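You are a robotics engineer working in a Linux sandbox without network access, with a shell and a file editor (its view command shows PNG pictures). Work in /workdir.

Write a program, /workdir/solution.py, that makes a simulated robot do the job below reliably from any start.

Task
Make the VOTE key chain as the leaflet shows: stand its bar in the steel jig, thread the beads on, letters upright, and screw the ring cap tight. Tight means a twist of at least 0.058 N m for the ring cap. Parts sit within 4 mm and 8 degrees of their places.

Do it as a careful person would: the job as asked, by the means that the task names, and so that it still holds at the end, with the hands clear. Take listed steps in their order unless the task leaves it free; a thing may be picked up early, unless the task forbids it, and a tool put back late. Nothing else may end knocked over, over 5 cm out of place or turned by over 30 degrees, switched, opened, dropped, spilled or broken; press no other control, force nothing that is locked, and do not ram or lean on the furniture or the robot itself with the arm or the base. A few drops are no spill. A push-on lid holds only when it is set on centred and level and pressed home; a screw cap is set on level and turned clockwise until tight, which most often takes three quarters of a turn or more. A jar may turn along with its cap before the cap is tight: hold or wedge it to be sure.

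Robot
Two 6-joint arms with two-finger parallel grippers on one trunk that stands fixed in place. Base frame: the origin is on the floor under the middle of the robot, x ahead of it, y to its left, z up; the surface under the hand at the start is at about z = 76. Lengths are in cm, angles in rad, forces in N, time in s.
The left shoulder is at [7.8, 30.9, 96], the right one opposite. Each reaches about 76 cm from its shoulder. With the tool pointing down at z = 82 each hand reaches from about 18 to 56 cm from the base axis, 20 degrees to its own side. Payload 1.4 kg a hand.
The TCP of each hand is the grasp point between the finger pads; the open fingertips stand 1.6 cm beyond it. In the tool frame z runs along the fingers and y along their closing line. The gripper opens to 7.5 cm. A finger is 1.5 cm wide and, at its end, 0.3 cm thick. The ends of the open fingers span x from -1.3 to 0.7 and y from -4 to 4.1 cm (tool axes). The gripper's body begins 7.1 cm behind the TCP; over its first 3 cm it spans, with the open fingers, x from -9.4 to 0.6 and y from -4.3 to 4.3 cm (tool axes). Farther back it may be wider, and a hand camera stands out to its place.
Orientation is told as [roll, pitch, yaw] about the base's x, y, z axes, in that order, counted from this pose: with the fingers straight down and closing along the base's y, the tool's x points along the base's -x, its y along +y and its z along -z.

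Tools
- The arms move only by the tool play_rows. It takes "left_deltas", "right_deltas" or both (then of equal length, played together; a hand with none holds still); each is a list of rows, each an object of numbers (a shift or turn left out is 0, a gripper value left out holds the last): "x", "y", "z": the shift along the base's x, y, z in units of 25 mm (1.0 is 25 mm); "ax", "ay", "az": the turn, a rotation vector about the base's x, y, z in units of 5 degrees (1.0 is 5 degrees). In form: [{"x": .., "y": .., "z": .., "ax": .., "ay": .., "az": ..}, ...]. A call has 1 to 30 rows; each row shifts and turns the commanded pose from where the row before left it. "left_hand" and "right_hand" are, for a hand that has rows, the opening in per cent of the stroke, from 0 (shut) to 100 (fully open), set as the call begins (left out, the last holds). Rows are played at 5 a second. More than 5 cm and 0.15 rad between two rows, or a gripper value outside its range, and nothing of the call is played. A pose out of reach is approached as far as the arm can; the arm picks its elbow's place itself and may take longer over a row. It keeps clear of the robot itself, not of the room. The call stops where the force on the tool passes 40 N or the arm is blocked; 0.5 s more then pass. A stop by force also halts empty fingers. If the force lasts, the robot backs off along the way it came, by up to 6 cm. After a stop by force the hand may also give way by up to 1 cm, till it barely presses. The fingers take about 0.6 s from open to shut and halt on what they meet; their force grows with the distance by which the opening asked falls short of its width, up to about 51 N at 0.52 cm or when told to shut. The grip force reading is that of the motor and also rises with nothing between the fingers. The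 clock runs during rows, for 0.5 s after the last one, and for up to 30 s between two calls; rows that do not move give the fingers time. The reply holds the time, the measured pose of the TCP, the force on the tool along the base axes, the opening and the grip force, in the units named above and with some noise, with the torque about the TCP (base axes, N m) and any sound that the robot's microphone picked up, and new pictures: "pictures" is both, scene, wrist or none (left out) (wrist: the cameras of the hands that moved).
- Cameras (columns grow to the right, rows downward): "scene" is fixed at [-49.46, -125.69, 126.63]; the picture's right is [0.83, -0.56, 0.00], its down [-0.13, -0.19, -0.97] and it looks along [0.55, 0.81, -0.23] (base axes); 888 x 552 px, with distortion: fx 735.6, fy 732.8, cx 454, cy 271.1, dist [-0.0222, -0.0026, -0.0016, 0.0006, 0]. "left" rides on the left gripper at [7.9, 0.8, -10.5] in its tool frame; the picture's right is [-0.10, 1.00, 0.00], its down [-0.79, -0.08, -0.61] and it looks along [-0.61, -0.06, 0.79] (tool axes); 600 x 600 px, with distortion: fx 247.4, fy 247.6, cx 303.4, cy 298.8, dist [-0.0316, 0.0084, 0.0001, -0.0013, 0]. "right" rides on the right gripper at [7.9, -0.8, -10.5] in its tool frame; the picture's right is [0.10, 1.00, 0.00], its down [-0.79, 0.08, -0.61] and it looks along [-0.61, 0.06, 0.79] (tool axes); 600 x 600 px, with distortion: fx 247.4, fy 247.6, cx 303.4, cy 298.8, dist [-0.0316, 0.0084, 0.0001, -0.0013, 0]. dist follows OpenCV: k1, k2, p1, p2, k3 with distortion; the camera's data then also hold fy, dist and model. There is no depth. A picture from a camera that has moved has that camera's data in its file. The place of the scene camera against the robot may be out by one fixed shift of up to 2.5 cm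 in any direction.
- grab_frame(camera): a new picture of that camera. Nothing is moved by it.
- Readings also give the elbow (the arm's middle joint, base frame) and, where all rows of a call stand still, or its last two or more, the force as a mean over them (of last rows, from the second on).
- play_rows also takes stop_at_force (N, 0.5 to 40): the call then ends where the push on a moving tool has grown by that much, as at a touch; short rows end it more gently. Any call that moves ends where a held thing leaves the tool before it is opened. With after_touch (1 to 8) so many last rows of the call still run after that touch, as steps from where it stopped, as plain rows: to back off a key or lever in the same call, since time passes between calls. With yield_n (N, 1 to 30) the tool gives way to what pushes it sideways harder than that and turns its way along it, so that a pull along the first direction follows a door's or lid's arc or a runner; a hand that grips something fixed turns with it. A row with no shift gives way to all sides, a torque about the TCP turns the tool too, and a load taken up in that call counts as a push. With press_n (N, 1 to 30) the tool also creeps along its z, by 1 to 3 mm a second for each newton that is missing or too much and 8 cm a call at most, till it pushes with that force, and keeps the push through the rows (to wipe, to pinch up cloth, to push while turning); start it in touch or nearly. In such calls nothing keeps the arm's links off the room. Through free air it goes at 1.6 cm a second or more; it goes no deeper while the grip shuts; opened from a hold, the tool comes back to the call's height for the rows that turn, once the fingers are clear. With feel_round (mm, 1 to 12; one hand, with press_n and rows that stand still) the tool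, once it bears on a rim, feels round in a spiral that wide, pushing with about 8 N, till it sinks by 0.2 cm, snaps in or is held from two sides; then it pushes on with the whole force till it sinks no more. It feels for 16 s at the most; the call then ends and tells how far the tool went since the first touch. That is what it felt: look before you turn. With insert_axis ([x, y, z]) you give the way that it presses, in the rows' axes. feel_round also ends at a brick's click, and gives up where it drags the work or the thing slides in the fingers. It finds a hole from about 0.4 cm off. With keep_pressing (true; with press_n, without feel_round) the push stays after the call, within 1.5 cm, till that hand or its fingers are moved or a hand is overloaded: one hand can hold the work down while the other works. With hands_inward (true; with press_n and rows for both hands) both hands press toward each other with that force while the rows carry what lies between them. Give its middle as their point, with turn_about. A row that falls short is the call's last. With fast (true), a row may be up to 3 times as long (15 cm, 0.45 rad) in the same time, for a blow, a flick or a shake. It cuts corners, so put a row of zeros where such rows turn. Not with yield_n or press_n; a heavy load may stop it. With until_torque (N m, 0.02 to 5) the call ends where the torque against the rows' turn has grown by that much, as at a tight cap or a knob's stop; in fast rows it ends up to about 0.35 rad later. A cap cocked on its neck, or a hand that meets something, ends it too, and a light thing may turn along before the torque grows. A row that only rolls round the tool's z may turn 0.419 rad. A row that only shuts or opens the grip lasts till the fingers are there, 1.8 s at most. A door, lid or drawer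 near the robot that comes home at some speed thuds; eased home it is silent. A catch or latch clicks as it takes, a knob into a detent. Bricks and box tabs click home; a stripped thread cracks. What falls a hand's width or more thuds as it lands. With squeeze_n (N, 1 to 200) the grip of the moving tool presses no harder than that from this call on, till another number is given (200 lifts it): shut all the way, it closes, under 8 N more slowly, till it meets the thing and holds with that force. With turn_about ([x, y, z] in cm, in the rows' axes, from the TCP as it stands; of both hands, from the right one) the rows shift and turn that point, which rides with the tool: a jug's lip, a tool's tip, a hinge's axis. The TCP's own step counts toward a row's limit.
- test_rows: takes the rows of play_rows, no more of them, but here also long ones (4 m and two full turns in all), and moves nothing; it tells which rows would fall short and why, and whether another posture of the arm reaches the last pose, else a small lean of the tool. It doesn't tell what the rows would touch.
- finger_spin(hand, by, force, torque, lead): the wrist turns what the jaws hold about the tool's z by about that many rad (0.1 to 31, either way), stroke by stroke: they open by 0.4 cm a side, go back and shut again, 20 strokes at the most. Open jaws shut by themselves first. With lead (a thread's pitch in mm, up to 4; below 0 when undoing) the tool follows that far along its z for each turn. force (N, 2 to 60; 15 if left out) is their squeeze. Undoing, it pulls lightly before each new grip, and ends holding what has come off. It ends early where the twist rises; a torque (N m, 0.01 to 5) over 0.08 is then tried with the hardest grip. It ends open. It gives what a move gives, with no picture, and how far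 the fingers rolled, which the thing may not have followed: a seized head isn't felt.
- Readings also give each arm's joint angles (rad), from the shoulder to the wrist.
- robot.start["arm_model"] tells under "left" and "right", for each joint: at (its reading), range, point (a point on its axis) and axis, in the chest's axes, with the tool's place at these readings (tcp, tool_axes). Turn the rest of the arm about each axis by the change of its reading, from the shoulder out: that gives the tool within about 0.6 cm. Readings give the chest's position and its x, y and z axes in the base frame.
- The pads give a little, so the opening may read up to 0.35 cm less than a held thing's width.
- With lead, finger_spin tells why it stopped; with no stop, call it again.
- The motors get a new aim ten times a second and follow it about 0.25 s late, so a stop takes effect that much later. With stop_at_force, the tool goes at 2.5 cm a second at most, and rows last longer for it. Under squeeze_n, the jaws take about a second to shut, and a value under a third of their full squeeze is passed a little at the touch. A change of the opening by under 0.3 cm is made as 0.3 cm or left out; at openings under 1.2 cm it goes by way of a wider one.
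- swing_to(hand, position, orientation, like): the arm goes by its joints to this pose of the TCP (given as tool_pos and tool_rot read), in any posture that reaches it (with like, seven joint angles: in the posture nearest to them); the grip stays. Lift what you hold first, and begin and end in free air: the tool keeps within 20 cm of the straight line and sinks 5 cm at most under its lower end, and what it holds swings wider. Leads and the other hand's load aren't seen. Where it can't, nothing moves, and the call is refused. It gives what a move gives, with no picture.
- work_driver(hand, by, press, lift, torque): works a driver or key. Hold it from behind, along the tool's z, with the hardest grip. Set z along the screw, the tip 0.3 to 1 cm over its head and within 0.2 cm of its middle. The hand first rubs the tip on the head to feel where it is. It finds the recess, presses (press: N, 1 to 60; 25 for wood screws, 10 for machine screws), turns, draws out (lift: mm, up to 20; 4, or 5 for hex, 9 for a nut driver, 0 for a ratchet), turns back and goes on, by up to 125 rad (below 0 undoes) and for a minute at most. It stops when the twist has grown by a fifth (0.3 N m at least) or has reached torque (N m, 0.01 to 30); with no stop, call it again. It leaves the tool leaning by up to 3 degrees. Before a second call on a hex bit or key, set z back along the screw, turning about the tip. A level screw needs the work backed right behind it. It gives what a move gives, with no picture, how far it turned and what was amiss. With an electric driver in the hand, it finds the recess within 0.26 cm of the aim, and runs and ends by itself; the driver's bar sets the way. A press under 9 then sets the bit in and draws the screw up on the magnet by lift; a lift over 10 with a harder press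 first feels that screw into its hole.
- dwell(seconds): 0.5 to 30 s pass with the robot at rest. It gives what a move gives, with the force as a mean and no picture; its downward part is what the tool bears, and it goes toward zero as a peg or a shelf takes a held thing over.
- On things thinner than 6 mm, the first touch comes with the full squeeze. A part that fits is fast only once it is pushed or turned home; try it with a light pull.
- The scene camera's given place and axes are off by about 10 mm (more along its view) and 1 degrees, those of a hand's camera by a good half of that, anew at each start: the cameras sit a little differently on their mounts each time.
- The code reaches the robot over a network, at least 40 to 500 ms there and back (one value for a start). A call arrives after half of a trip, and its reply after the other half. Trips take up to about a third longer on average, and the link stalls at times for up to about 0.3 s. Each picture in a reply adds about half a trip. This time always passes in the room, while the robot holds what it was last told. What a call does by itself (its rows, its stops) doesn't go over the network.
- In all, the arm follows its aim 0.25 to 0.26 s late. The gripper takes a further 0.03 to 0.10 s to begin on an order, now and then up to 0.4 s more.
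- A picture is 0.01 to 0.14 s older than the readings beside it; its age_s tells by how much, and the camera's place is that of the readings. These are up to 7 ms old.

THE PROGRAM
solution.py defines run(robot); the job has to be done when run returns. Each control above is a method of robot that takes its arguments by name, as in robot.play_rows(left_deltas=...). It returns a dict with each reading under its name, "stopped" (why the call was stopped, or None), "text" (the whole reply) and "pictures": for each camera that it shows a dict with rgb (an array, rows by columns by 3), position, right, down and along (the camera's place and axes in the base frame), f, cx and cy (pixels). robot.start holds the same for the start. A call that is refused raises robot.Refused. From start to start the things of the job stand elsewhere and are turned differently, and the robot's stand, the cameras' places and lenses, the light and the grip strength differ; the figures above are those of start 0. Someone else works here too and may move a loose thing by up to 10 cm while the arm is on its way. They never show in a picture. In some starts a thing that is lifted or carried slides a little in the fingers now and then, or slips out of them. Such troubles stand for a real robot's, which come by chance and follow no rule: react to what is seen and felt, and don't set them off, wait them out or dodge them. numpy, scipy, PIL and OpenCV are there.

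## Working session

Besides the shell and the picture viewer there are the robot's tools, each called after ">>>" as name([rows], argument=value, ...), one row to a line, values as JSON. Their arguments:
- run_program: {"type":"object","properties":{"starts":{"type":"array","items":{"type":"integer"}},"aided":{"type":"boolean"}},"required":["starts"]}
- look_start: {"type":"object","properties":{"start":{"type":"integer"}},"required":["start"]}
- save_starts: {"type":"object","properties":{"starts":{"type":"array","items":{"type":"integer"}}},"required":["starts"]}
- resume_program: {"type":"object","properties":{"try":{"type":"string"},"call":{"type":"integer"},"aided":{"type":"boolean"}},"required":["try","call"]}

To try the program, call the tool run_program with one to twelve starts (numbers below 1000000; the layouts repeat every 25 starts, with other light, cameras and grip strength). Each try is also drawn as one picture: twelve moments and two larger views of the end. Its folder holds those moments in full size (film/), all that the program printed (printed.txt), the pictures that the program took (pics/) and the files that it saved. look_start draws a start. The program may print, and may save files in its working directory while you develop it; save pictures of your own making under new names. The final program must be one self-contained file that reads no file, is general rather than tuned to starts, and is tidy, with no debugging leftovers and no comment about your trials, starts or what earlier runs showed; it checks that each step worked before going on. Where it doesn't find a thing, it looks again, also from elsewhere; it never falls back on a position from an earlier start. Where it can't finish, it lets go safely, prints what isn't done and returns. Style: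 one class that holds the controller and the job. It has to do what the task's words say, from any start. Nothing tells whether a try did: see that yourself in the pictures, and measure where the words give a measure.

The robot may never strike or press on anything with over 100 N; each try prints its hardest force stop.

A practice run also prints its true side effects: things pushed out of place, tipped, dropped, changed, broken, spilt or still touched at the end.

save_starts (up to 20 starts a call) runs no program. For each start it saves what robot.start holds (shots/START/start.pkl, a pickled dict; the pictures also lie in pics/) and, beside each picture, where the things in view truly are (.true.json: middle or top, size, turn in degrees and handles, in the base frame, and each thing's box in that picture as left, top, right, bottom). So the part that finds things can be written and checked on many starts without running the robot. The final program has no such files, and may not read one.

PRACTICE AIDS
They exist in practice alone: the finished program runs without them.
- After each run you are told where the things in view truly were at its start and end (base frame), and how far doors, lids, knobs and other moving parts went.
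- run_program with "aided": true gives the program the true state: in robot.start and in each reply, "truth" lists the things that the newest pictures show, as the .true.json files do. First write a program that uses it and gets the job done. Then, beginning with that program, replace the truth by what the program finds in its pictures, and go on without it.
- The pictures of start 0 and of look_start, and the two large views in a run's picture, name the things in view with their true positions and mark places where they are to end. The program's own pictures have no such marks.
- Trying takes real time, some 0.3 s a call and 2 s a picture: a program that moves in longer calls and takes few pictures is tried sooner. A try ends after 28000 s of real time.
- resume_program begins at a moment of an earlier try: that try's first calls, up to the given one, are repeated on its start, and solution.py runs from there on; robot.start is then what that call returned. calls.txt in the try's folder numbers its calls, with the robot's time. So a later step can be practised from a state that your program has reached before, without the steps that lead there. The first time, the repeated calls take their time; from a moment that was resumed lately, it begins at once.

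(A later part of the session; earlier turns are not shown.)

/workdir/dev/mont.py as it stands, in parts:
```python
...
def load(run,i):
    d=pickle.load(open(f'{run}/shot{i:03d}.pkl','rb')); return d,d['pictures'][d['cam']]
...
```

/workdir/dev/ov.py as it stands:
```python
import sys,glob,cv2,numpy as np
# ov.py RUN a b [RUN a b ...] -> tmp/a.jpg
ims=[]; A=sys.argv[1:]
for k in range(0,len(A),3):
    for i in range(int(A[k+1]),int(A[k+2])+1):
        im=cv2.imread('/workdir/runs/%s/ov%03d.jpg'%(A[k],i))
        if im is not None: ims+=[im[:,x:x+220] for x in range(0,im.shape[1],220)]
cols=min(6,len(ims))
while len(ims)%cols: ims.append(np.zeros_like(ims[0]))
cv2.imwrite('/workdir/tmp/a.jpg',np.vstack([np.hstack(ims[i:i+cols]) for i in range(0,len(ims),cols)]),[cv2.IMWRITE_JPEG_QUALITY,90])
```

>>> run_program(starts=[0,1,7], aided=true)

```text
start 0: the program ran to its end; ended at 252 s after 115 calls; force stops 0; side effects: kc bead r1 is still touched; picture: runs/010_start0/film.png
truly, at the start (base frame, cm): beading jig middle [38.4, -24.1, 77.1], turned 35.0 degrees; key chain bar middle [43.6, -8.8, 83.2], turned -90.0 degrees; round bead middle [34.6, 6.6, 76.7], turned 167.0 degrees; gold e bead middle [39.9, 14.9, 76.8], turned -82.0 degrees; red t bead middle [38.4, 10.8, 77.6], turned -85.0 degrees; silver o bead middle [44.8, 7.3, 77.6], turned -11.0 degrees; blue v bead middle [38.4, 4.4, 77.6], turned -96.0 degrees; round bead middle [34.6, -4.6, 76.7], turned 80.0 degrees; ring cap middle [47.3, -7.9, 76.6], turned -14.0 degrees; key chain leaflet middle [56.0, -10.0, 90.5], turned -90.0 degrees; stir stick middle [43.4, 53.2, 76.1], turned -94.0 degrees; stir stick middle [46.6, 54.0, 76.1], turned -89.0 degrees; stir stick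 middle [49.8, 53.2, 76.1], turned -92.0 degrees; bead board middle [41.0, 1.0, 77.0], turned -90.0 degrees; stir stick middle [53.0, 54.0, 76.1], turned -87.0 degrees; mixing cup middle [65.0, 45.0, 80.3], turned -90.0 degrees
truly, at the end (base frame, cm): beading jig middle [38.4, -24.1, 77.1], turned 35.0 degrees; key chain bar middle [38.4, -24.1, 83.2], turned -56.0 degrees; round bead middle [34.6, 6.6, 76.7], turned 167.0 degrees; gold e bead middle [39.9, 14.9, 76.8], turned -82.0 degrees; red t bead middle [38.4, 10.8, 77.6], turned -85.0 degrees; silver o bead middle [44.8, 7.3, 77.6], turned -11.0 degrees; blue v bead middle [38.4, 4.4, 77.6], turned -96.0 degrees; round bead middle [38.7, -23.8, 90.3], turned 114.0 degrees; ring cap middle [47.3, -7.9, 76.6], turned -14.0 degrees; key chain leaflet middle [56.0, -10.0, 90.5], turned -90.0 degrees; bead board middle [41.0, 1.0, 77.0], turned -90.0 degrees; charm mould middle [69.5, -23.0, 76.4], turned -90.0 degrees; charm mould right edge middle [69.5, -29.3, 76.2], turned to -0.0 degrees (shut 0.0, open 80.0); charm mould left edge middle [69.5, -16.8, 76.2], turned to 0.0 degrees (shut 0.0, open 80.0); white resin blank middle [72.3, -26.8, 76.5], turned -90.0 degrees; round flag charm middle [72.2, -18.8, 76.5], turned -90.0 degrees
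truly, parts that move: kitchen scale tare button slides from 0 (shut) to 2 (open) mm: -0 at the start, -0 to -0 on the way, -0 at the end; charm mould right edge turns from 0 (shut) to 80 (open) degrees: -0 at the start, -0 to -0 on the way, -0 at the end; charm mould left edge turns from 0 (shut) to 80 (open) degrees: 0 at the start, 0 to 0 on the way, 0 at the end; letter mould left edge turns from 0 (shut) to 80 (open) degrees: 0 at the start, 0 to 0 on the way, 0 at the end
jig [-1  0  0] bar [ 1 -1 -1] first round [0 0 0] last round [0 0 0] E [ 0 -1  1] V [0 0 1] T [0 0 1] cap [ 1 -1  0] O [0 0 1]
missing []
 self.line_up(goal, model, bar, tip, hands, 0.08)
    ~~~~~~~~~~~~^^^^^^^^^^^^^^^^^^^^^^^^^^^^^^^^^^^^
  File "/workdir/dev/wrap.py", line 68, in g
    try: r=f(self,*a,**k)
           ~^^^^^^^^^^^^^
  File "/workdir/dev/main.py", line 1469, in line_up
    raise RuntimeError("the %s is not to be seen at the jig" % self.load["right"].name)
RuntimeError: the first round is not to be seen at the jig

calls 115 t 250 cpu 58

start 1: the program ran to its end; ended at 174 s after 104 calls; force stops 0; side effects: kc bead r0 is still touched; picture: runs/010_start1/film.png
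truly, at the start (base frame, cm): beading jig middle [44.3, -6.7, 77.1], turned -171.0 degrees; key chain bar middle [48.6, 1.2, 83.2], turned -90.0 degrees; round bead middle [45.4, 0.8, 77.5], turned -91.0 degrees; gold e bead middle [50.5, 5.5, 77.6], turned -29.0 degrees; red t bead middle [43.4, 20.8, 77.6], turned -85.0 degrees; silver o bead middle [48.6, 20.8, 77.6], turned -76.0 degrees; blue v bead middle [43.8, 11.4, 77.6], turned -171.0 degrees; round bead middle [46.5, 7.8, 77.5], turned 144.0 degrees; ring cap middle [39.5, 13.2, 76.7], turned 147.0 degrees; bead board middle [46.0, 11.0, 77.0], turned -90.0 degrees; key chain leaflet middle [60.6, -0.8, 90.5], turned -89.0 degrees; stir stick middle [48.4, 63.2, 76.1], turned -94.0 degrees; stir stick middle [51.6, 64.0, 76.1], turned -89.0 degrees; stir stick middle [54.8, 63.2, 76.1], turned -92.0 degrees; stir stick middle [58.0, 64.0, 76.1], turned -87.0 degrees
truly, at the end (base frame, cm): beading jig middle [44.3, -6.7, 77.1], turned -171.0 degrees; key chain bar middle [44.3, -6.7, 83.2], turned -82.0 degrees; round bead middle [44.2, -6.8, 90.8], turned -72.0 degrees; gold e bead middle [50.4, 5.5, 77.6], turned -29.0 degrees; red t bead middle [43.4, 20.8, 77.6], turned -85.0 degrees; silver o bead middle [48.6, 20.8, 77.6], turned -76.0 degrees; blue v bead middle [43.8, 11.4, 77.6], turned -171.0 degrees; round bead middle [46.4, 7.8, 77.5], turned 143.0 degrees; ring cap middle [39.5, 13.2, 76.7], turned 148.0 degrees; key chain leaflet middle [60.6, -0.8, 90.5], turned -89.0 degrees; bead board middle [45.9, 11.1, 77.0], turned -90.0 degrees; letter mould right edge middle [74.4, 3.2, 76.5], turned to 0.0 degrees (shut 0.0, open 80.0); letter mould middle [74.5, 10.0, 76.5], turned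 -90.0 degrees; letter mould left edge middle [74.3, 16.6, 76.5], turned to 0.0 degrees (shut 0.0, open 80.0); kitchen scale tare button middle [65.9, 31.5, 77.9], slid to -0.0 (shut 0.0, open 0.2); block mould middle [78.0, -28.5, 77.3], turned -86.0 degrees
truly, parts that move: kitchen scale tare button slides from 0 (shut) to 2 (open) mm: -0 at the start, -0 to -0 on the way, -0 at the end; charm mould right edge turns from 0 (shut) to 80 (open) degrees: -0 at the start, -0 to -0 on the way, -0 at the end; letter mould left edge turns from 0 (shut) to 80 (open) degrees: 0 at the start, 0 to 0 on the way, 0 at the end; letter mould right edge turns from 0 (shut) to 80 (open) degrees: 0 at the start, 0 to 0 on the way, 0 at the end
jig [0 0 0] bar [-1  0  0] first round [0 0 1] last round [0 0 1] cap [0 0 1] V [0 0 1] T [0 0 1] E [0 0 1] O [0 0 1]
missing []
 self.line_up(goal, model, bar, tip, hands, 0.08)
    ~~~~~~~~~~~~^^^^^^^^^^^^^^^^^^^^^^^^^^^^^^^^^^^^
  File "/workdir/dev/wrap.py", line 68, in g
    try: r=f(self,*a,**k)
           ~^^^^^^^^^^^^^
  File "/workdir/dev/main.py", line 1469, in line_up
    raise RuntimeError("the %s is not to be seen at the jig" % self.load["right"].name)
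RuntimeError: the first round is not to be seen at the jig

calls 104 t 173 cpu 48

start 7: the program ran to its end; ended at 246 s after 118 calls; force stops 0; side effects: kc bead r1 is still touched; picture: runs/010_start7/film.png
truly, at the start (base frame, cm): beading jig middle [41.6, -7.6, 77.1], turned -79.0 degrees; key chain bar middle [43.6, 1.2, 83.2], turned -90.0 degrees; round bead middle [34.6, 13.7, 76.7], turned 117.0 degrees; gold e bead middle [37.4, 17.3, 77.6], turned -105.0 degrees; red t bead middle [49.4, 21.8, 76.8], turned -105.0 degrees; silver o bead middle [42.6, 17.9, 77.6], turned -78.0 degrees; blue v bead middle [42.6, 24.3, 77.3], turned -47.0 degrees; round bead middle [38.4, 8.0, 77.5], turned -90.0 degrees; ring cap middle [38.4, 1.2, 78.9], turned -90.0 degrees; bead board middle [41.0, 11.0, 77.0], turned -90.0 degrees; key chain leaflet middle [54.4, -3.0, 90.5], turned -90.0 degrees; silver key clip middle [40.5, -71.1, 76.2], turned -90.0 degrees; kitchen scale tare button middle [60.9, 31.5, 77.9], slid to -0.0 (shut 0.0, open 0.2); brass key clip middle [39.5, -75.6, 76.2], turned -90.0 degrees; art brush middle [59.5, -59.0, 76.5], turned -88.0 degrees; coaster mould middle [65.0, -38.5, 76.8], turned -90.0 degrees
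truly, at the end (base frame, cm): beading jig middle [41.6, -7.6, 77.1], turned -79.0 degrees; key chain bar middle [41.7, -7.5, 83.2], turned -79.0 degrees; round bead middle [34.6, 13.7, 76.7], turned 117.0 degrees; gold e bead middle [37.5, 17.4, 77.6], turned -105.0 degrees; red t bead middle [49.4, 21.8, 76.8], turned -105.0 degrees; silver o bead middle [42.7, 18.0, 77.6], turned -78.0 degrees; blue v bead middle [42.6, 24.4, 77.3], turned -46.0 degrees; round bead middle [41.5, -7.7, 89.8], turned -42.0 degrees; ring cap middle [38.4, 1.3, 78.9], turned -90.0 degrees; key chain leaflet middle [54.4, -3.0, 90.5], turned -90.0 degrees; bead board middle [41.1, 11.1, 77.0], turned -90.0 degrees; charm mould right edge middle [69.5, -19.3, 76.2], turned to -0.0 degrees (shut 0.0, open 80.0); white resin blank middle [72.3, -16.8, 76.5], turned -90.0 degrees; block mould middle [73.0, -28.5, 77.3], turned -86.0 degrees; coaster mould middle [65.0, -38.5, 76.8], turned -90.0 degrees
truly, parts that move: kitchen scale tare button slides from 0 (shut) to 2 (open) mm: -0 at the start, -0 to -0 on the way, -0 at the end; charm mould right edge turns from 0 (shut) to 80 (open) degrees: -0 at the start, -0 to -0 on the way, -0 at the end; letter mould left edge turns from 0 (shut) to 80 (open) degrees: 0 at the start, 0 to 0 on the way, 0 at the end; letter mould right edge turns from 0 (shut) to 80 (open) degrees: 0 at the start, 0 to 0 on the way, 0 at the end
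jig [0 0 0] bar [ 0  0 -1] first round [0 0 0] last round [0 0 1] T [0 0 1] O [0 0 1] V [1 1 0] E [0 0 1] cap [0 0 1]
missing []
 self.line_up(goal, model, bar, tip, hands, 0.08)
    ~~~~~~~~~~~~^^^^^^^^^^^^^^^^^^^^^^^^^^^^^^^^^^^^
  File "/workdir/dev/wrap.py", line 68, in g
    try: r=f(self,*a,**k)
           ~^^^^^^^^^^^^^
  File "/workdir/dev/main.py", line 1469, in line_up
    raise RuntimeError("the %s is not to be seen at the jig" % self.load["right"].name)
RuntimeError: the first round is not to be seen at the jig

calls 118 t 244 cpu 51
```

```bash
cd /workdir; sed -n '/CHECKPOINT survey/,$p' runs/010_start0/log.txt | grep -v "^  \|^Trace\|>snap" | cut -c1-5,19-190 | head -90; python3 dev/ov.py 010_start0 1 40
```

```text
 100         > play r 13 {'right_hand': 40.0} p [34.17 -4.42 82.36] F [-2.8 -3.7  0.8] M [0.04 0.01 0.03] w 3.0 0.1  
 101         confirm first round ({hand=right})
 101           fit ov19 round_model r s=0.70 turn [-0.17 -0.34  0.  ] shift [-0.04  0.07 -0.03]
 102         > play r 4  p [34.06 -4.26 80.02] F [-0.5 -0.7 -0.1] M [0.   0.03 0.04] w 3.0 0.2  
 103         confirm first round ({hand=right})
 103           fit ov20 round_model r s=0.67 turn [ 2.4   0.74 -0.  ] shift [-0.04  0.06 -0.  ]
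 103         lower right [[33.23 -3.8  77.82] z[ 0.38 -0.03 -0.92]] 1.60
 104           > play r 6  p [34.06 -4.12 77.94] F [ 0.5 -0.9  2. ] M [-0.03  0.07  0.03] w 3.0 0.2  
 105         > play r 1 {'squeeze_n': 25.0, 'right_hand': 0.0} p [34.13 -4.23 77.93] F [-0.2 -1.1  2.3] M [-0.01  0.03  0.02] w 1.68 24.3  
 106         > play r 6  p [34.19 -4.23 80.78] F [ 1.   2.6 -2. ] M [ 0.03 -0.04  0.01] w 1.68 23.5  
 107         see_load right ({hand=right})
 107           fit ov21 round_model r s=0.58 turn [-0.01  3.73  0.18] shift [-0.04 -0.02  0.12]
 107          = see_load True
 107            truth first round [34.6  6.6 76.7] y167.0 t0 | first round [34.6 -4.6 79.5] y79.0 t0 | jig [ 38.4 -24.1  77.1] y35.0 t0 | bar [ 38.4 -24.1  83.2] y-56.0 t0
 107          truth first round [34.6  6.6 76.7] y167.0 t0 | first round [34.6 -4.6 79.5] y79.0 t0 | jig [ 38.4 -24.1  77.1] y35.0 t0 | bar [ 38.4 -24.1  83.2] y-56.0 t0
 107      = fetch [[ 37.7  -23.31  90.8 ] z[ 0. -0.  1.]]
 108     > play r 11  p [ 38.26 -24.09  93.42] F [ 2.6 -0.5  0.3] M [-0.01 -0.02 -0.02] w 1.68 23.4  
 108     post_observer [ 37.7  -23.31  89.6 ] ([[ 37.48 -23.45  91.73] z[ 0.35  0.26 -0.9 ]],[[ 37.48 -23.45  83.43] z[ 0.35  0.26 -0.9 ]])
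 109       > play l 24  p [ 32.18 -15.97  96.98] F [-1.8  2.8 -1. ] M [ 0.06  0.03 -0.08] w 7.49 0.0  
 109      = post_observer True
 109     line_up [[ 37.7  -23.31  90.8 ] z[ 0. -0.  1.]] bar_model(2.4,) [[ 37.7  -23.31  76.8 ] z[ 0. -0.  1.]] [ 0.   0.  12.8] (right,left) 0.08
 110       > play r 4  p [ 38.27 -24.12  91.83] F [-1.6 -0.2  0.2] M [ 0.02 -0.04 -0.04] w 1.68 23.6  
 111       fit ov22 bar_model(2.4,) r s=0.64 turn [-0.79 -0.65  0.73] shift [0.   0.04 0.04]
 112       fit ov23 bar_model(2.4,) l s=0.71 turn [ 0.12 -0.23 -0.08] shift [ 0.    0.31 -0.93]
 112       see_load right ({hand=right},{hand=left}) 0.25
 112         fit ov24 round_model rl s=0.38 turn [ 3.13 -9.48  5.63] shift [-0.19 -0.24  0.19]
 112        = see_load True
 112          truth first round [34.6  6.6 76.7] y167.0 t0 | first round [ 38.5 -23.9  90.7] y119.0 t3 | jig [ 38.4 -24.1  77.1] y35.0 t0 | bar [ 38.4 -24.1  83.2] y-56.0 t0
 112       lower right [[ 37.8  -23.17  91.54] z[ 0.22  0.18 -0.96]] 0.70
 113         > play r 4  p [ 38.63 -23.98  91.42] F [-0.7 -0.6  1.5] M [0.   0.02 0.05] w 1.68 23.3  
 114       fit ov25 bar_model(2.4,) r s=0.60 turn [-0.19 -0.15  0.23] shift [0.01 0.01 0.01]
 115       fit ov26 bar_model(2.4,) l s=0.70 turn [ 0.14 -0.25 -0.09] shift [-0.01  0.31 -0.94]
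 115       see_load right ({hand=right},{hand=left}) 0.25
 115         fit ov27 round_model rl s=0.18 turn [-2.15 -5.98 -3.97] shift [ 0.35  0.3  -0.35]
 115        = see_load False
 115          truth first round [34.6  6.6 76.7] y167.0 t0 | first round [ 38.7 -23.8  90.3] y114.0 t7 | jig [ 38.4 -24.1  77.1] y35.0 t0 | bar [ 38.4 -24.1  83.2] y-56.0 t0
 115   Traceback (most recent call last):
Runtifirst round is not to be seen at the jig
[ WARN:0@0.026] global loadsave.cpp:275 findDecoder imread_('/workdir/runs/010_start0/ov028.jpg'): can't open/read file: check file path/integrity
[ WARN:0@0.026] global loadsave.cpp:275 findDecoder imread_('/workdir/runs/010_start0/ov029.jpg'): can't open/read file: check file path/integrity
[ WARN:0@0.026] global loadsave.cpp:275 findDecoder imread_('/workdir/runs/010_start0/ov030.jpg'): can't open/read file: check file path/integrity
[ WARN:0@0.026] global loadsave.cpp:275 findDecoder imread_('/workdir/runs/010_start0/ov031.jpg'): can't open/read file: check file path/integrity
[ WARN:0@0.026] global loadsave.cpp:275 findDecoder imread_('/workdir/runs/010_start0/ov032.jpg'): can't open/read file: check file path/integrity
[ WARN:0@0.026] global loadsave.cpp:275 findDecoder imread_('/workdir/runs/010_start0/ov033.jpg'): can't open/read file: check file path/integrity
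[ WARN:0@0.026] global loadsave.cpp:275 findDecoder imread_('/workdir/runs/010_start0/ov034.jpg'): can't open/read file: check file path/integrity
[ WARN:0@0.026] global loadsave.cpp:275 findDecoder imread_('/workdir/runs/010_start0/ov035.jpg'): can't open/read file: check file path/integrity
[ WARN:0@0.026] global loadsave.cpp:275 findDecoder imread_('/workdir/runs/010_start0/ov036.jpg'): can't open/read file: check file path/integrity
[ WARN:0@0.026] global loadsave.cpp:275 findDecoder imread_('/workdir/runs/010_start0/ov037.jpg'): can't open/read file: check file path/integrity
[ WARN:0@0.026] global loadsave.cpp:275 findDecoder imread_('/workdir/runs/010_start0/ov038.jpg'): can't open/read file: check file path/integrity
[ WARN:0@0.026] global loadsave.cpp:275 findDecoder imread_('/workdir/runs/010_start0/ov039.jpg'): can't open/read file: check file path/integrity
[ WARN:0@0.026] global loadsave.cpp:275 findDecoder imread_('/workdir/runs/010_start0/ov040.jpg'): can't open/read file: check file path/integrity
```

View /workdir/tmp/a.jpg

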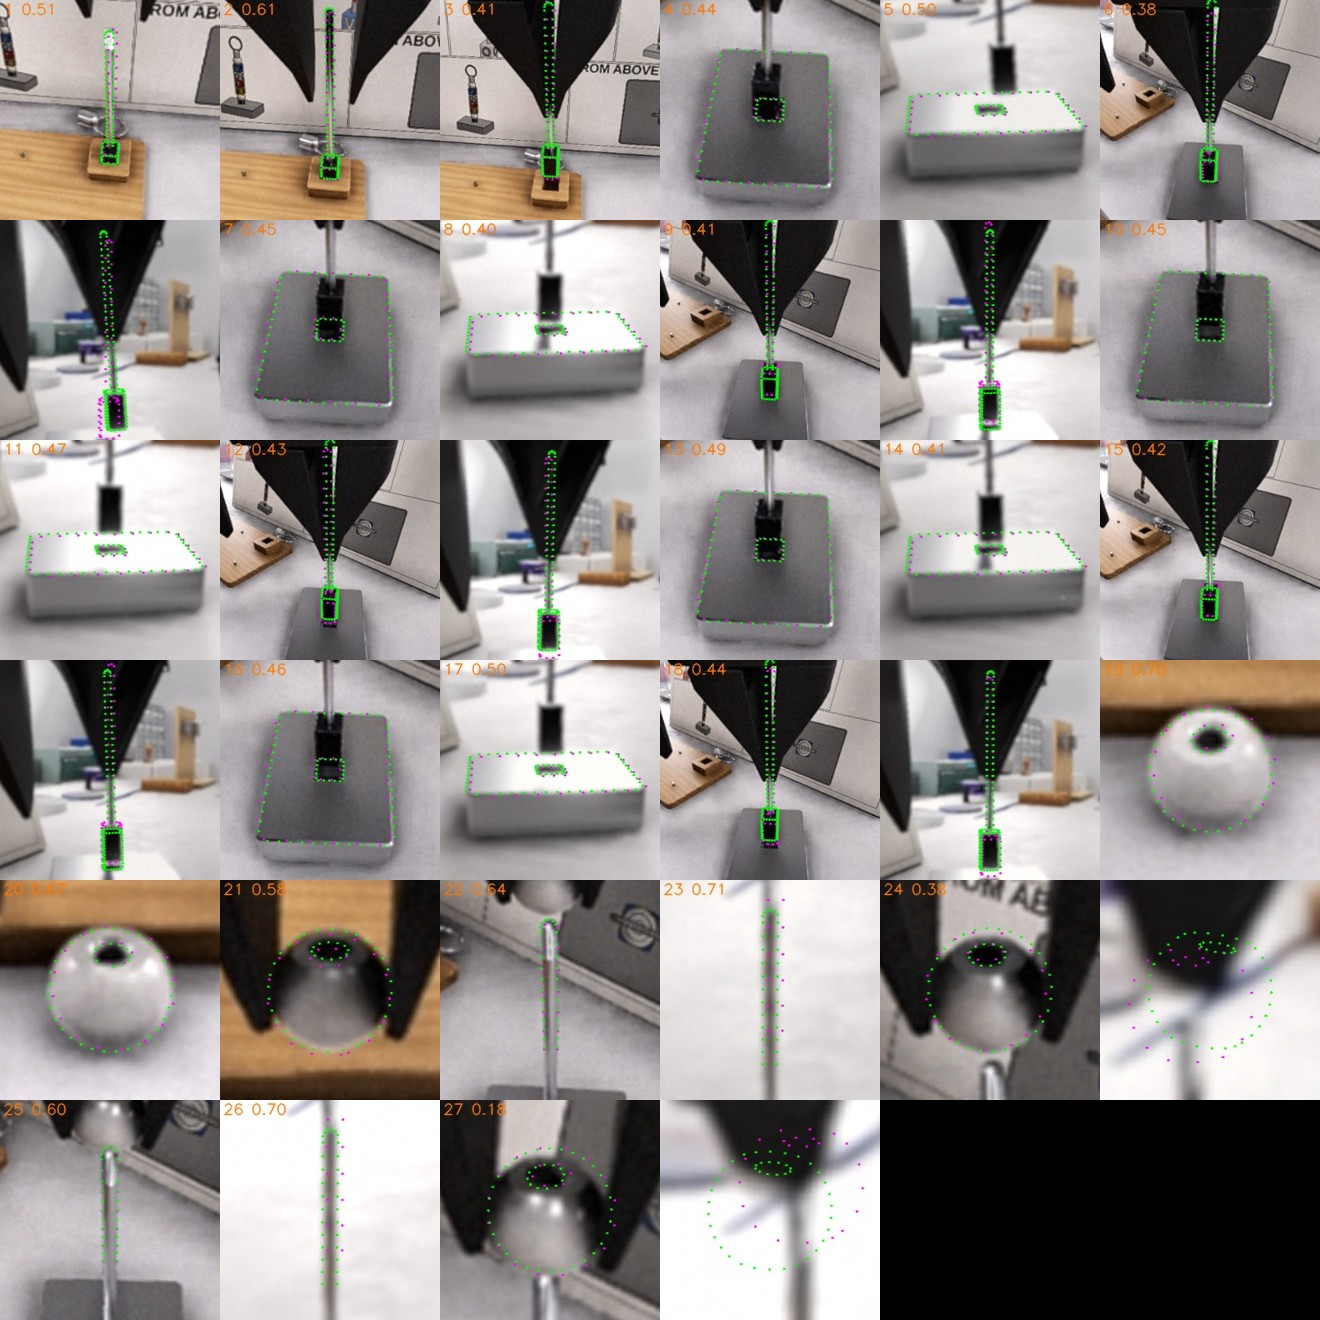

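```bash
cd /workdir; sed -i 's/im=cv2.imread(\(.*\))$/f=\1; im=cv2.imread(f) if glob.glob(f) else None/' dev/ov.py; for s in 0 1 7; do sed -n '/CHECKPOINT survey/,/CHECKPOINT bar/p' runs/010_start$s/log.txt | grep -v ">snap\|= see_load\|see_load right\|lower right\|confirm" | cut -c1-5,21-170 | sed 's/   */ /g' | awk 'NR>3' | head -48; echo; done | cut -c1-130 | head -100
```

```text
 65 plan bar list4
 65 = plan {hand=right grasp={key=(shaft,27,0) opening=2.00 cost=0.00} to=[[ 37.7 -23.31 76.8 ] z[ 0. -0. 1.]] final=True}
 65 pick bar right {key=(shaft,27,0) opening=2.00 cost=0.00}
 66 > play r 10 {'right_hand': 26.67} p [43.4 -8.8 92.02] F [-2.5 -2.6 -0.7] M [0. 0.01 0. ] w 2.05 0.1 
 67 fit ov1 bar_model(1.2,) r s=0.51 turn [-0.26 0.08 0.01] shift [-0.08 0.11 -0.01]
 68 > play r 9 p [43.29 -8.6 86.23] F [-0.3 -0.6 2.1] M [-0.01 0.02 -0.03] w 2.05 0.0 
 69 fit ov2 bar_model(1.2,) r s=0.61 turn [-0.43 1.1 0.51] shift [0.1 0.04 0.12]
 70 > play r 5 p [43.24 -8.61 84.34] F [0.5 0.6 0.9] M [-0.04 0.04 -0.05] w 2.05 0.1 
 71 > play r 1 {'squeeze_n': 25.0, 'right_hand': 0.0} p [43.22 -8.52 84.23] F [0.3 0.3 0.8] M [-0.02 0.01 0.01] w 0.3 25.3 
 72 > play r 6 p [43.23 -8.55 86.98] F [ 1.2 0.8 -1.6] M [ 0.02 -0.02 -0.01] w 0.3 25.7 
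 73 fit ov3 bar_model(0.0,) r s=0.41 turn [-0.27 -3.13 0.07] shift [ 0.2 0.07 -0.37]
 73 truth jig [ 38.4 -24.1 77.1] y35.0 t0 | bar [43.6 -8.8 85.9] y-90.0 t0
 73 truth jig [ 38.4 -24.1 77.1] y35.0 t0 | bar [43.6 -8.8 85.9] y-90.0 t0
 73 = fetch [[ 37.7 -23.31 76.8 ] z[ 0. -0. 1.]]
 74 > play r 7 p [ 38.08 -24.38 87.61] F [ 2.7 1.5 -0.7] M [-0.03 0.03 -0.03] w 0.3 25.4 
 74 post_observer [ 37.7 -23.31 79.2 ] ([[ 37.45 -23.59 84.57] z[ 0.27 0.19 -0.94]],[[ 37.45 -23.59 87.97] z[ 0.27 0.19 -0.94]])
 75 > play l 25 p [ 31.88 -16.14 86.73] F [ 0.1 -0.1 2. ] M [ 0.04 0.03 -0.03] w 7.49 0.0 
 75 = post_observer True
 75 line_up [[ 37.7 -23.31 78.7 ] z[ 0. -0. 1.]] jig_model [[ 37.7 -23.31 78.2 ] z[0. 0. 1.]] [0. 0. 0.] (right,left) 0.05
 76 > play r 4 p [ 38.07 -24.4 86.37] F [-1.9 0.3 -0.3] M [-0.02 0. -0.05] w 0.3 25.7 
 77 fit ov4 jig_model r s=0.44 turn [-0.23 -0.2 0.42] shift [ 0.04 -0.1 -0.02]
 78 fit ov5 jig_model l s=0.50 turn [ 0.36 -0.66 -0.26] shift [0.12 0.04 0.05]
 78 fit ov6 bar_model(0.0,) rl s=0.38 turn [-1.66 3.31 0.48] shift [-0.1 0. 0.56]
 78 truth jig [ 38.4 -24.1 77.1] y35.0 t0 | bar [ 38.1 -24.2 85.5] y-56.0 t3
 79 > play r 3 p [ 38.32 -24.35 85.93] F [-0.4 -0.3 0.8] M [-0.05 0.01 -0.01] w 0.3 26.0 
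 80 fit ov7 jig_model r s=0.45 turn [-0.05 -0.04 0.08] shift [ 0.04 -0.13 -0.05]
 81 fit ov8 jig_model l s=0.40 turn [ 0.36 -0.66 -0.26] shift [0.13 0.05 0.06]
 81 fit ov9 bar_model(0.0,) rl s=0.41 turn [ 0.05 -0.31 0.25] shift [-0.06 -0.03 -0.51]
 81 truth jig [ 38.4 -24.1 77.1] y35.0 t0 | bar [ 38.4 -24.1 85.1] y-56.0 t0
 82 > play r 5 p [ 38.28 -24.22 86.37] F [ 0. -0.3 1.3] M [0.01 0.05 0.01] w 0.3 25.4 
 83 fit ov10 jig_model r s=0.45 turn [-0.45 -0.38 0.77] shift [-0.01 -0.02 -0.02]
 84 fit ov11 jig_model l s=0.47 turn [ 0.41 -0.76 -0.29] shift [0.12 0.04 0.07]
 84 fit ov12 bar_model(0.0,) rl s=0.43 turn [ 0.87 -0.93 0.11] shift [ 0. -0.17 0.46]
 84 truth jig [ 38.4 -24.1 77.1] y35.0 t0 | bar [ 38.4 -24.1 85.5] y-56.0 t0
 85 > play r 3 p [ 38.38 -24.15 85.95] F [-0.6 -0.4 0.4] M [-0.02 0.02 0.01] w 0.3 25.4 
 86 fit ov13 jig_model r s=0.49 turn [-0.33 -0.28 0.57] shift [ 0.02 -0.08 -0.03]
 87 fit ov14 jig_model l s=0.41 turn [ 0.36 -0.65 -0.25] shift [0.12 0.04 0.07]
 87 fit ov15 bar_model(0.0,) rl s=0.42 turn [-0.77 1.2 -0.16] shift [ 0.03 0.12 -0.43]
 87 truth jig [ 38.4 -24.1 77.1] y35.0 t0 | bar [ 38.5 -24. 85.1] y-57.0 t1
 88 > play r 5 p [ 38.26 -24.28 86.38] F [-0.1 0.7 1.2] M [-0.04 0.01 0.02] w 0.3 25.2 
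 89 fit ov16 jig_model r s=0.46 turn [-0.14 -0.12 0.24] shift [ 0.06 -0.13 -0.03]
 90 fit ov17 jig_model l s=0.50 turn [ 0.36 -0.66 -0.26] shift [0.12 0.04 0.07]
 90 fit ov18 bar_model(0.0,) rl s=0.44 turn [ 0.49 -0.46 0.05] shift [-0.03 0.04 0.41]
 90 truth jig [ 38.4 -24.1 77.1] y35.0 t0 | bar [ 38.4 -24.1 85.5] y-57.0 t1
 91 > play r 3 p [ 38.26 -24.28 85.99] F [0. 0.4 1.9] M [0.03 0.09 0.02] w 0.3 25.5 
 91 truth jig [ 38.4 -24.1 77.1] y35.0 t0 | bar [ 38.4 -24.1 85.1] y-57.0 t1
 92 > play r 10 p [ 38.27 -24.21 84.08] F [0.2 0.2 2.9] M [ 0.02 0.08 -0.02] w 0.3 25.5 
 94 let_go right [-3.28 -2.26 0. ]

 64 plan bar list4
 64 = plan {hand=right grasp={key=(shaft,28,2) opening=2.00 cost=0.00} to=[[44.64 -7.67 76.8 ] z[ 0. -0. 1.]] final=True}
 64 pick bar right {key=(shaft,28,2) opening=2.00 cost=0.00}
 65 > play r 15 {'right_hand': 26.67} p [48.2 1.21 92.17] F [6.7 3.6 0.7] M [-0.04 0.01 0. ] w 2.01 0.1 
 66 fit ov1 bar_model(1.2,) r s=0.52 turn [-0.61 1.16 0.97] shift [-0. 0.07 0.13]
 67 > play r 9 p [48.12 1.22 86.7 ] F [0.2 0.5 1.3] M [-0.04 0.02 -0.01] w 2.01 0.0 
 68 fit ov2 bar_model(1.2,) r s=0.61 turn [-0.12 0.32 1.16] shift [ 0.01 -0.03 -0.09]
 69 > play r 7 p [48.2 1.33 84.33] F [0.5 0.7 1.5] M [-0.06 0.04 -0.01] w 2.01 0.1 
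 70 > play r 1 {'squeeze_n': 25.0, 'right_hand': 0.0} p [48.25 1.46 84.24] F [1.1 0.1 2.8] M [-0.11 0.06 0.02] w 0.31 55.6 
 71 > play r 7 p [48.16 1.39 86.93] F [-0.6 0.5 -1.8] M [ 0. -0.05 -0.01] w 0.31 27.9 
 72 fit ov3 bar_model(0.0,) r s=0.45 turn [ 2.45 -3.52 0.73] shift [ 0.1 0.12 -0.38]
 72 truth bar [48.4 1.3 85.8] y-90.0 t0 | jig [44.3 -6.7 77.1] y-171.0 t0
 72 truth bar [48.4 1.3 85.8] y-90.0 t0 | jig [44.3 -6.7 77.1] y-171.0 t0
 72 = fetch [[44.64 -7.67 76.8 ] z[ 0. -0. 1.]]
 73 > play r 4 p [44.08 -6.56 87.58] F [ 4.1 3. -1.2] M [ 0. 0.03 -0.05] w 0.31 27.6 
 73 post_observer [44.64 -7.67 79.2 ] ([[44.56 -7.79 84.48] z[ 0.36 0.26 -0.9 ]],[[44.56 -7.79 87.88] z[ 0.36 0.26 -0.9 ]])
 74 > play l 16 p [39.52 2.46 83.66] F [0.3 0.2 0.5] M [0.05 0.02 0.03] w 7.5 0.1 
 74 = post_observer True
 74 line_up [[44.64 -7.67 78.7 ] z[ 0. -0. 1.]] jig_model [[44.64 -7.67 78.2 ] z[0. 0. 1.]] [0. 0. 0.] (right,left) 0.05
 75 > play r 5 p [44.1 -6.61 86.51] F [-0.5 0.7 1.2] M [-0.03 0.02 -0.03] w 0.31 27.6 
 76 fit ov4 jig_model r s=0.50 turn [ 0.49 0.38 -0.73] shift [ 0.1 -0.1 0.02]
 77 fit ov5 jig_model l s=0.67 turn [-0.45 0.83 0.32] shift [0.08 0.04 0.01]
 77 fit ov6 bar_model(0.0,) rl s=0.43 turn [-1.99 2.6 0.21] shift [-0.07 0.07 0.28]
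 77 truth bar [44.1 -6.6 85.6] y-82.0 t4 | jig [44.3 -6.7 77.1] y-171.0 t0
 78 > play r 3 p [44.27 -6.68 85.96] F [0.6 0.7 1. ] M [0. 0.06 0. ] w 0.31 27.8 
 79 fit ov7 jig_model r s=0.48 turn [ 0.23 0.18 -0.31] shift [-0. -0.05 -0.04]
 80 fit ov8 jig_model l s=0.58 turn [-0.38 0.71 0.27] shift [0.08 0.04 0.02]
 80 fit ov9 bar_model(0.0,) rl s=0.43 turn [-0.12 -0.19 0.18] shift [ 0.03 -0.08 0.07]
 80 truth bar [44.4 -6.6 85.1] y-82.0 t1 | jig [44.3 -6.7 77.1] y-171.0 t0
 80 truth bar [44.4 -6.6 85.1] y-82.0 t1 | jig [44.3 -6.7 77.1] y-171.0 t0
 81 > play r 11 p [44.28 -6.75 84.19] F [0.8 0.1 1. ] M [ 0.02 0.02 -0.02] w 0.31 27.7 
 83 let_go right [-3.21 -2.38 -0. ]
 84 > play r 1 {'right_hand': 16.0} p [44.31 -6.8 84.19] F [-0.9 -1.1 1.3] M [0.01 0.02 0. ] w 1.21 0.1 
 85 > play r 6 p [41.21 -9.52 84.04] F [ 4. 2.2 -1.5] M [-0.03 0.08 -0.06] w 1.21 0.1 
 85 truth bar [44.3 -6.7 83.2] y-82.0 t0 | jig [44.3 -6.7 77.1] y-171.0 t0
 87 CHECKPOINT bar call 87

 64 plan bar list4
 64 = plan {hand=right grasp={key=(shaft,28,0) opening=2.00 cost=0.00} to=[[40.17 -7.85 76.8 ] z[ 0. -0. 1.]] final=True}
 64 pick bar right {key=(shaft,28,0) opening=2.00 cost=0.00}
 65 > play r 7 {'right_hand': 26.67} p [43. 2.15 93.27] F [-2.7 -4.4 -0.5] M [ 0.06 -0.01 -0.04] w 2.02 0.1 
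 66 fit ov1 bar_model(1.2,) r s=0.53 turn [-0.35 0.01 -0.37] shift [-0.05 0.16 -0.05]
 67 > play r 9 p [42.87 2.29 86.98] F [0.7 0.1 0.8] M [-0.04 0.04 0. ] w 2.02 0.1 
 68 fit ov2 bar_model(1.2,) r s=0.60 turn [-0.27 0.36 -0.17] shift [-0.01 -0.04 0.09]
 69 > play r 6 p [42.77 2.44 85. ] F [0.1 0.6 1. ] M [-0.01 0.06 -0.01] w 2.02 0.2 
 70 > play r 4 p [42.87 2.35 84.9 ] F [1.6 0.8 0.5] M [-0.02 0.02 0.02] w 2.02 0.0 
 71 > play r 1 {'squeeze_n': 25.0, 'right_hand': 0.0} p [42.96 2.39 84.87] F [-0.3 -0.9 0. ] M [-0.01 0. -0.01] w 0.3 25.2 
 72 > play r 7 p [42.98 2.4 87.6 ] F [-0.2 -0.4 -2.3] M [ 0.03 -0.04 0.04] w 0.3 25.6 
 73 fit ov3 bar_model(0.0,) r s=0.53 turn [ 0.25 -3.46 0.24] shift [ 0.09 0.02 -0.11]
 73 truth bar [43.7 1.3 85.9] y-90.0 t0 | jig [41.6 -7.6 77.1] y-79.0 t0
 73 truth bar [43.7 1.3 85.9] y-90.0 t0 | jig [41.6 -7.6 77.1] y-79.0 t0
```

```bash
cd /workdir; df -h . | tail -1; du -sh runs; ls runs/010_start1/pics | grep png | tail -22 | tr '\n' ' '; python3 - <<'EOF'
import json
for t in json.load(open('/workdir/shots/1/pics/000_right.true.json' )) if 0 else []: print(t)
import glob
f=glob.glob('/workdir/shots/1/**/*.true.json',recursive=True)[0]
d=json.load(open(f)); d=d if isinstance(d,list) else list(d.values())[0]
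for t in d:
    if any(k in t['name'] for k in('bar','cap','jig','bead')): print(t)
EOF
python3 dev/ov.py 010_start1 4 20 010_start7 4 9
```

```text
/dev/vda        252G  2.7G   79G   4% /
1.3G	runs
069_right.png 071_right.png 074_right.png 076_right.png 079_right.png 081_right.png 086_right.png 091_right.png 092_left.png 094_right.png 095_left.png 097_right.png 098_left.png 102_right.png 103_left.png 107_right.png 109_right.png 114_right.png 119_right.png 120_left.png 122_right.png 123_left.png Traceback (most recent call last):
  File "<stdin>", line 6, in <module>
TypeError: 'float' object is not iterable
```

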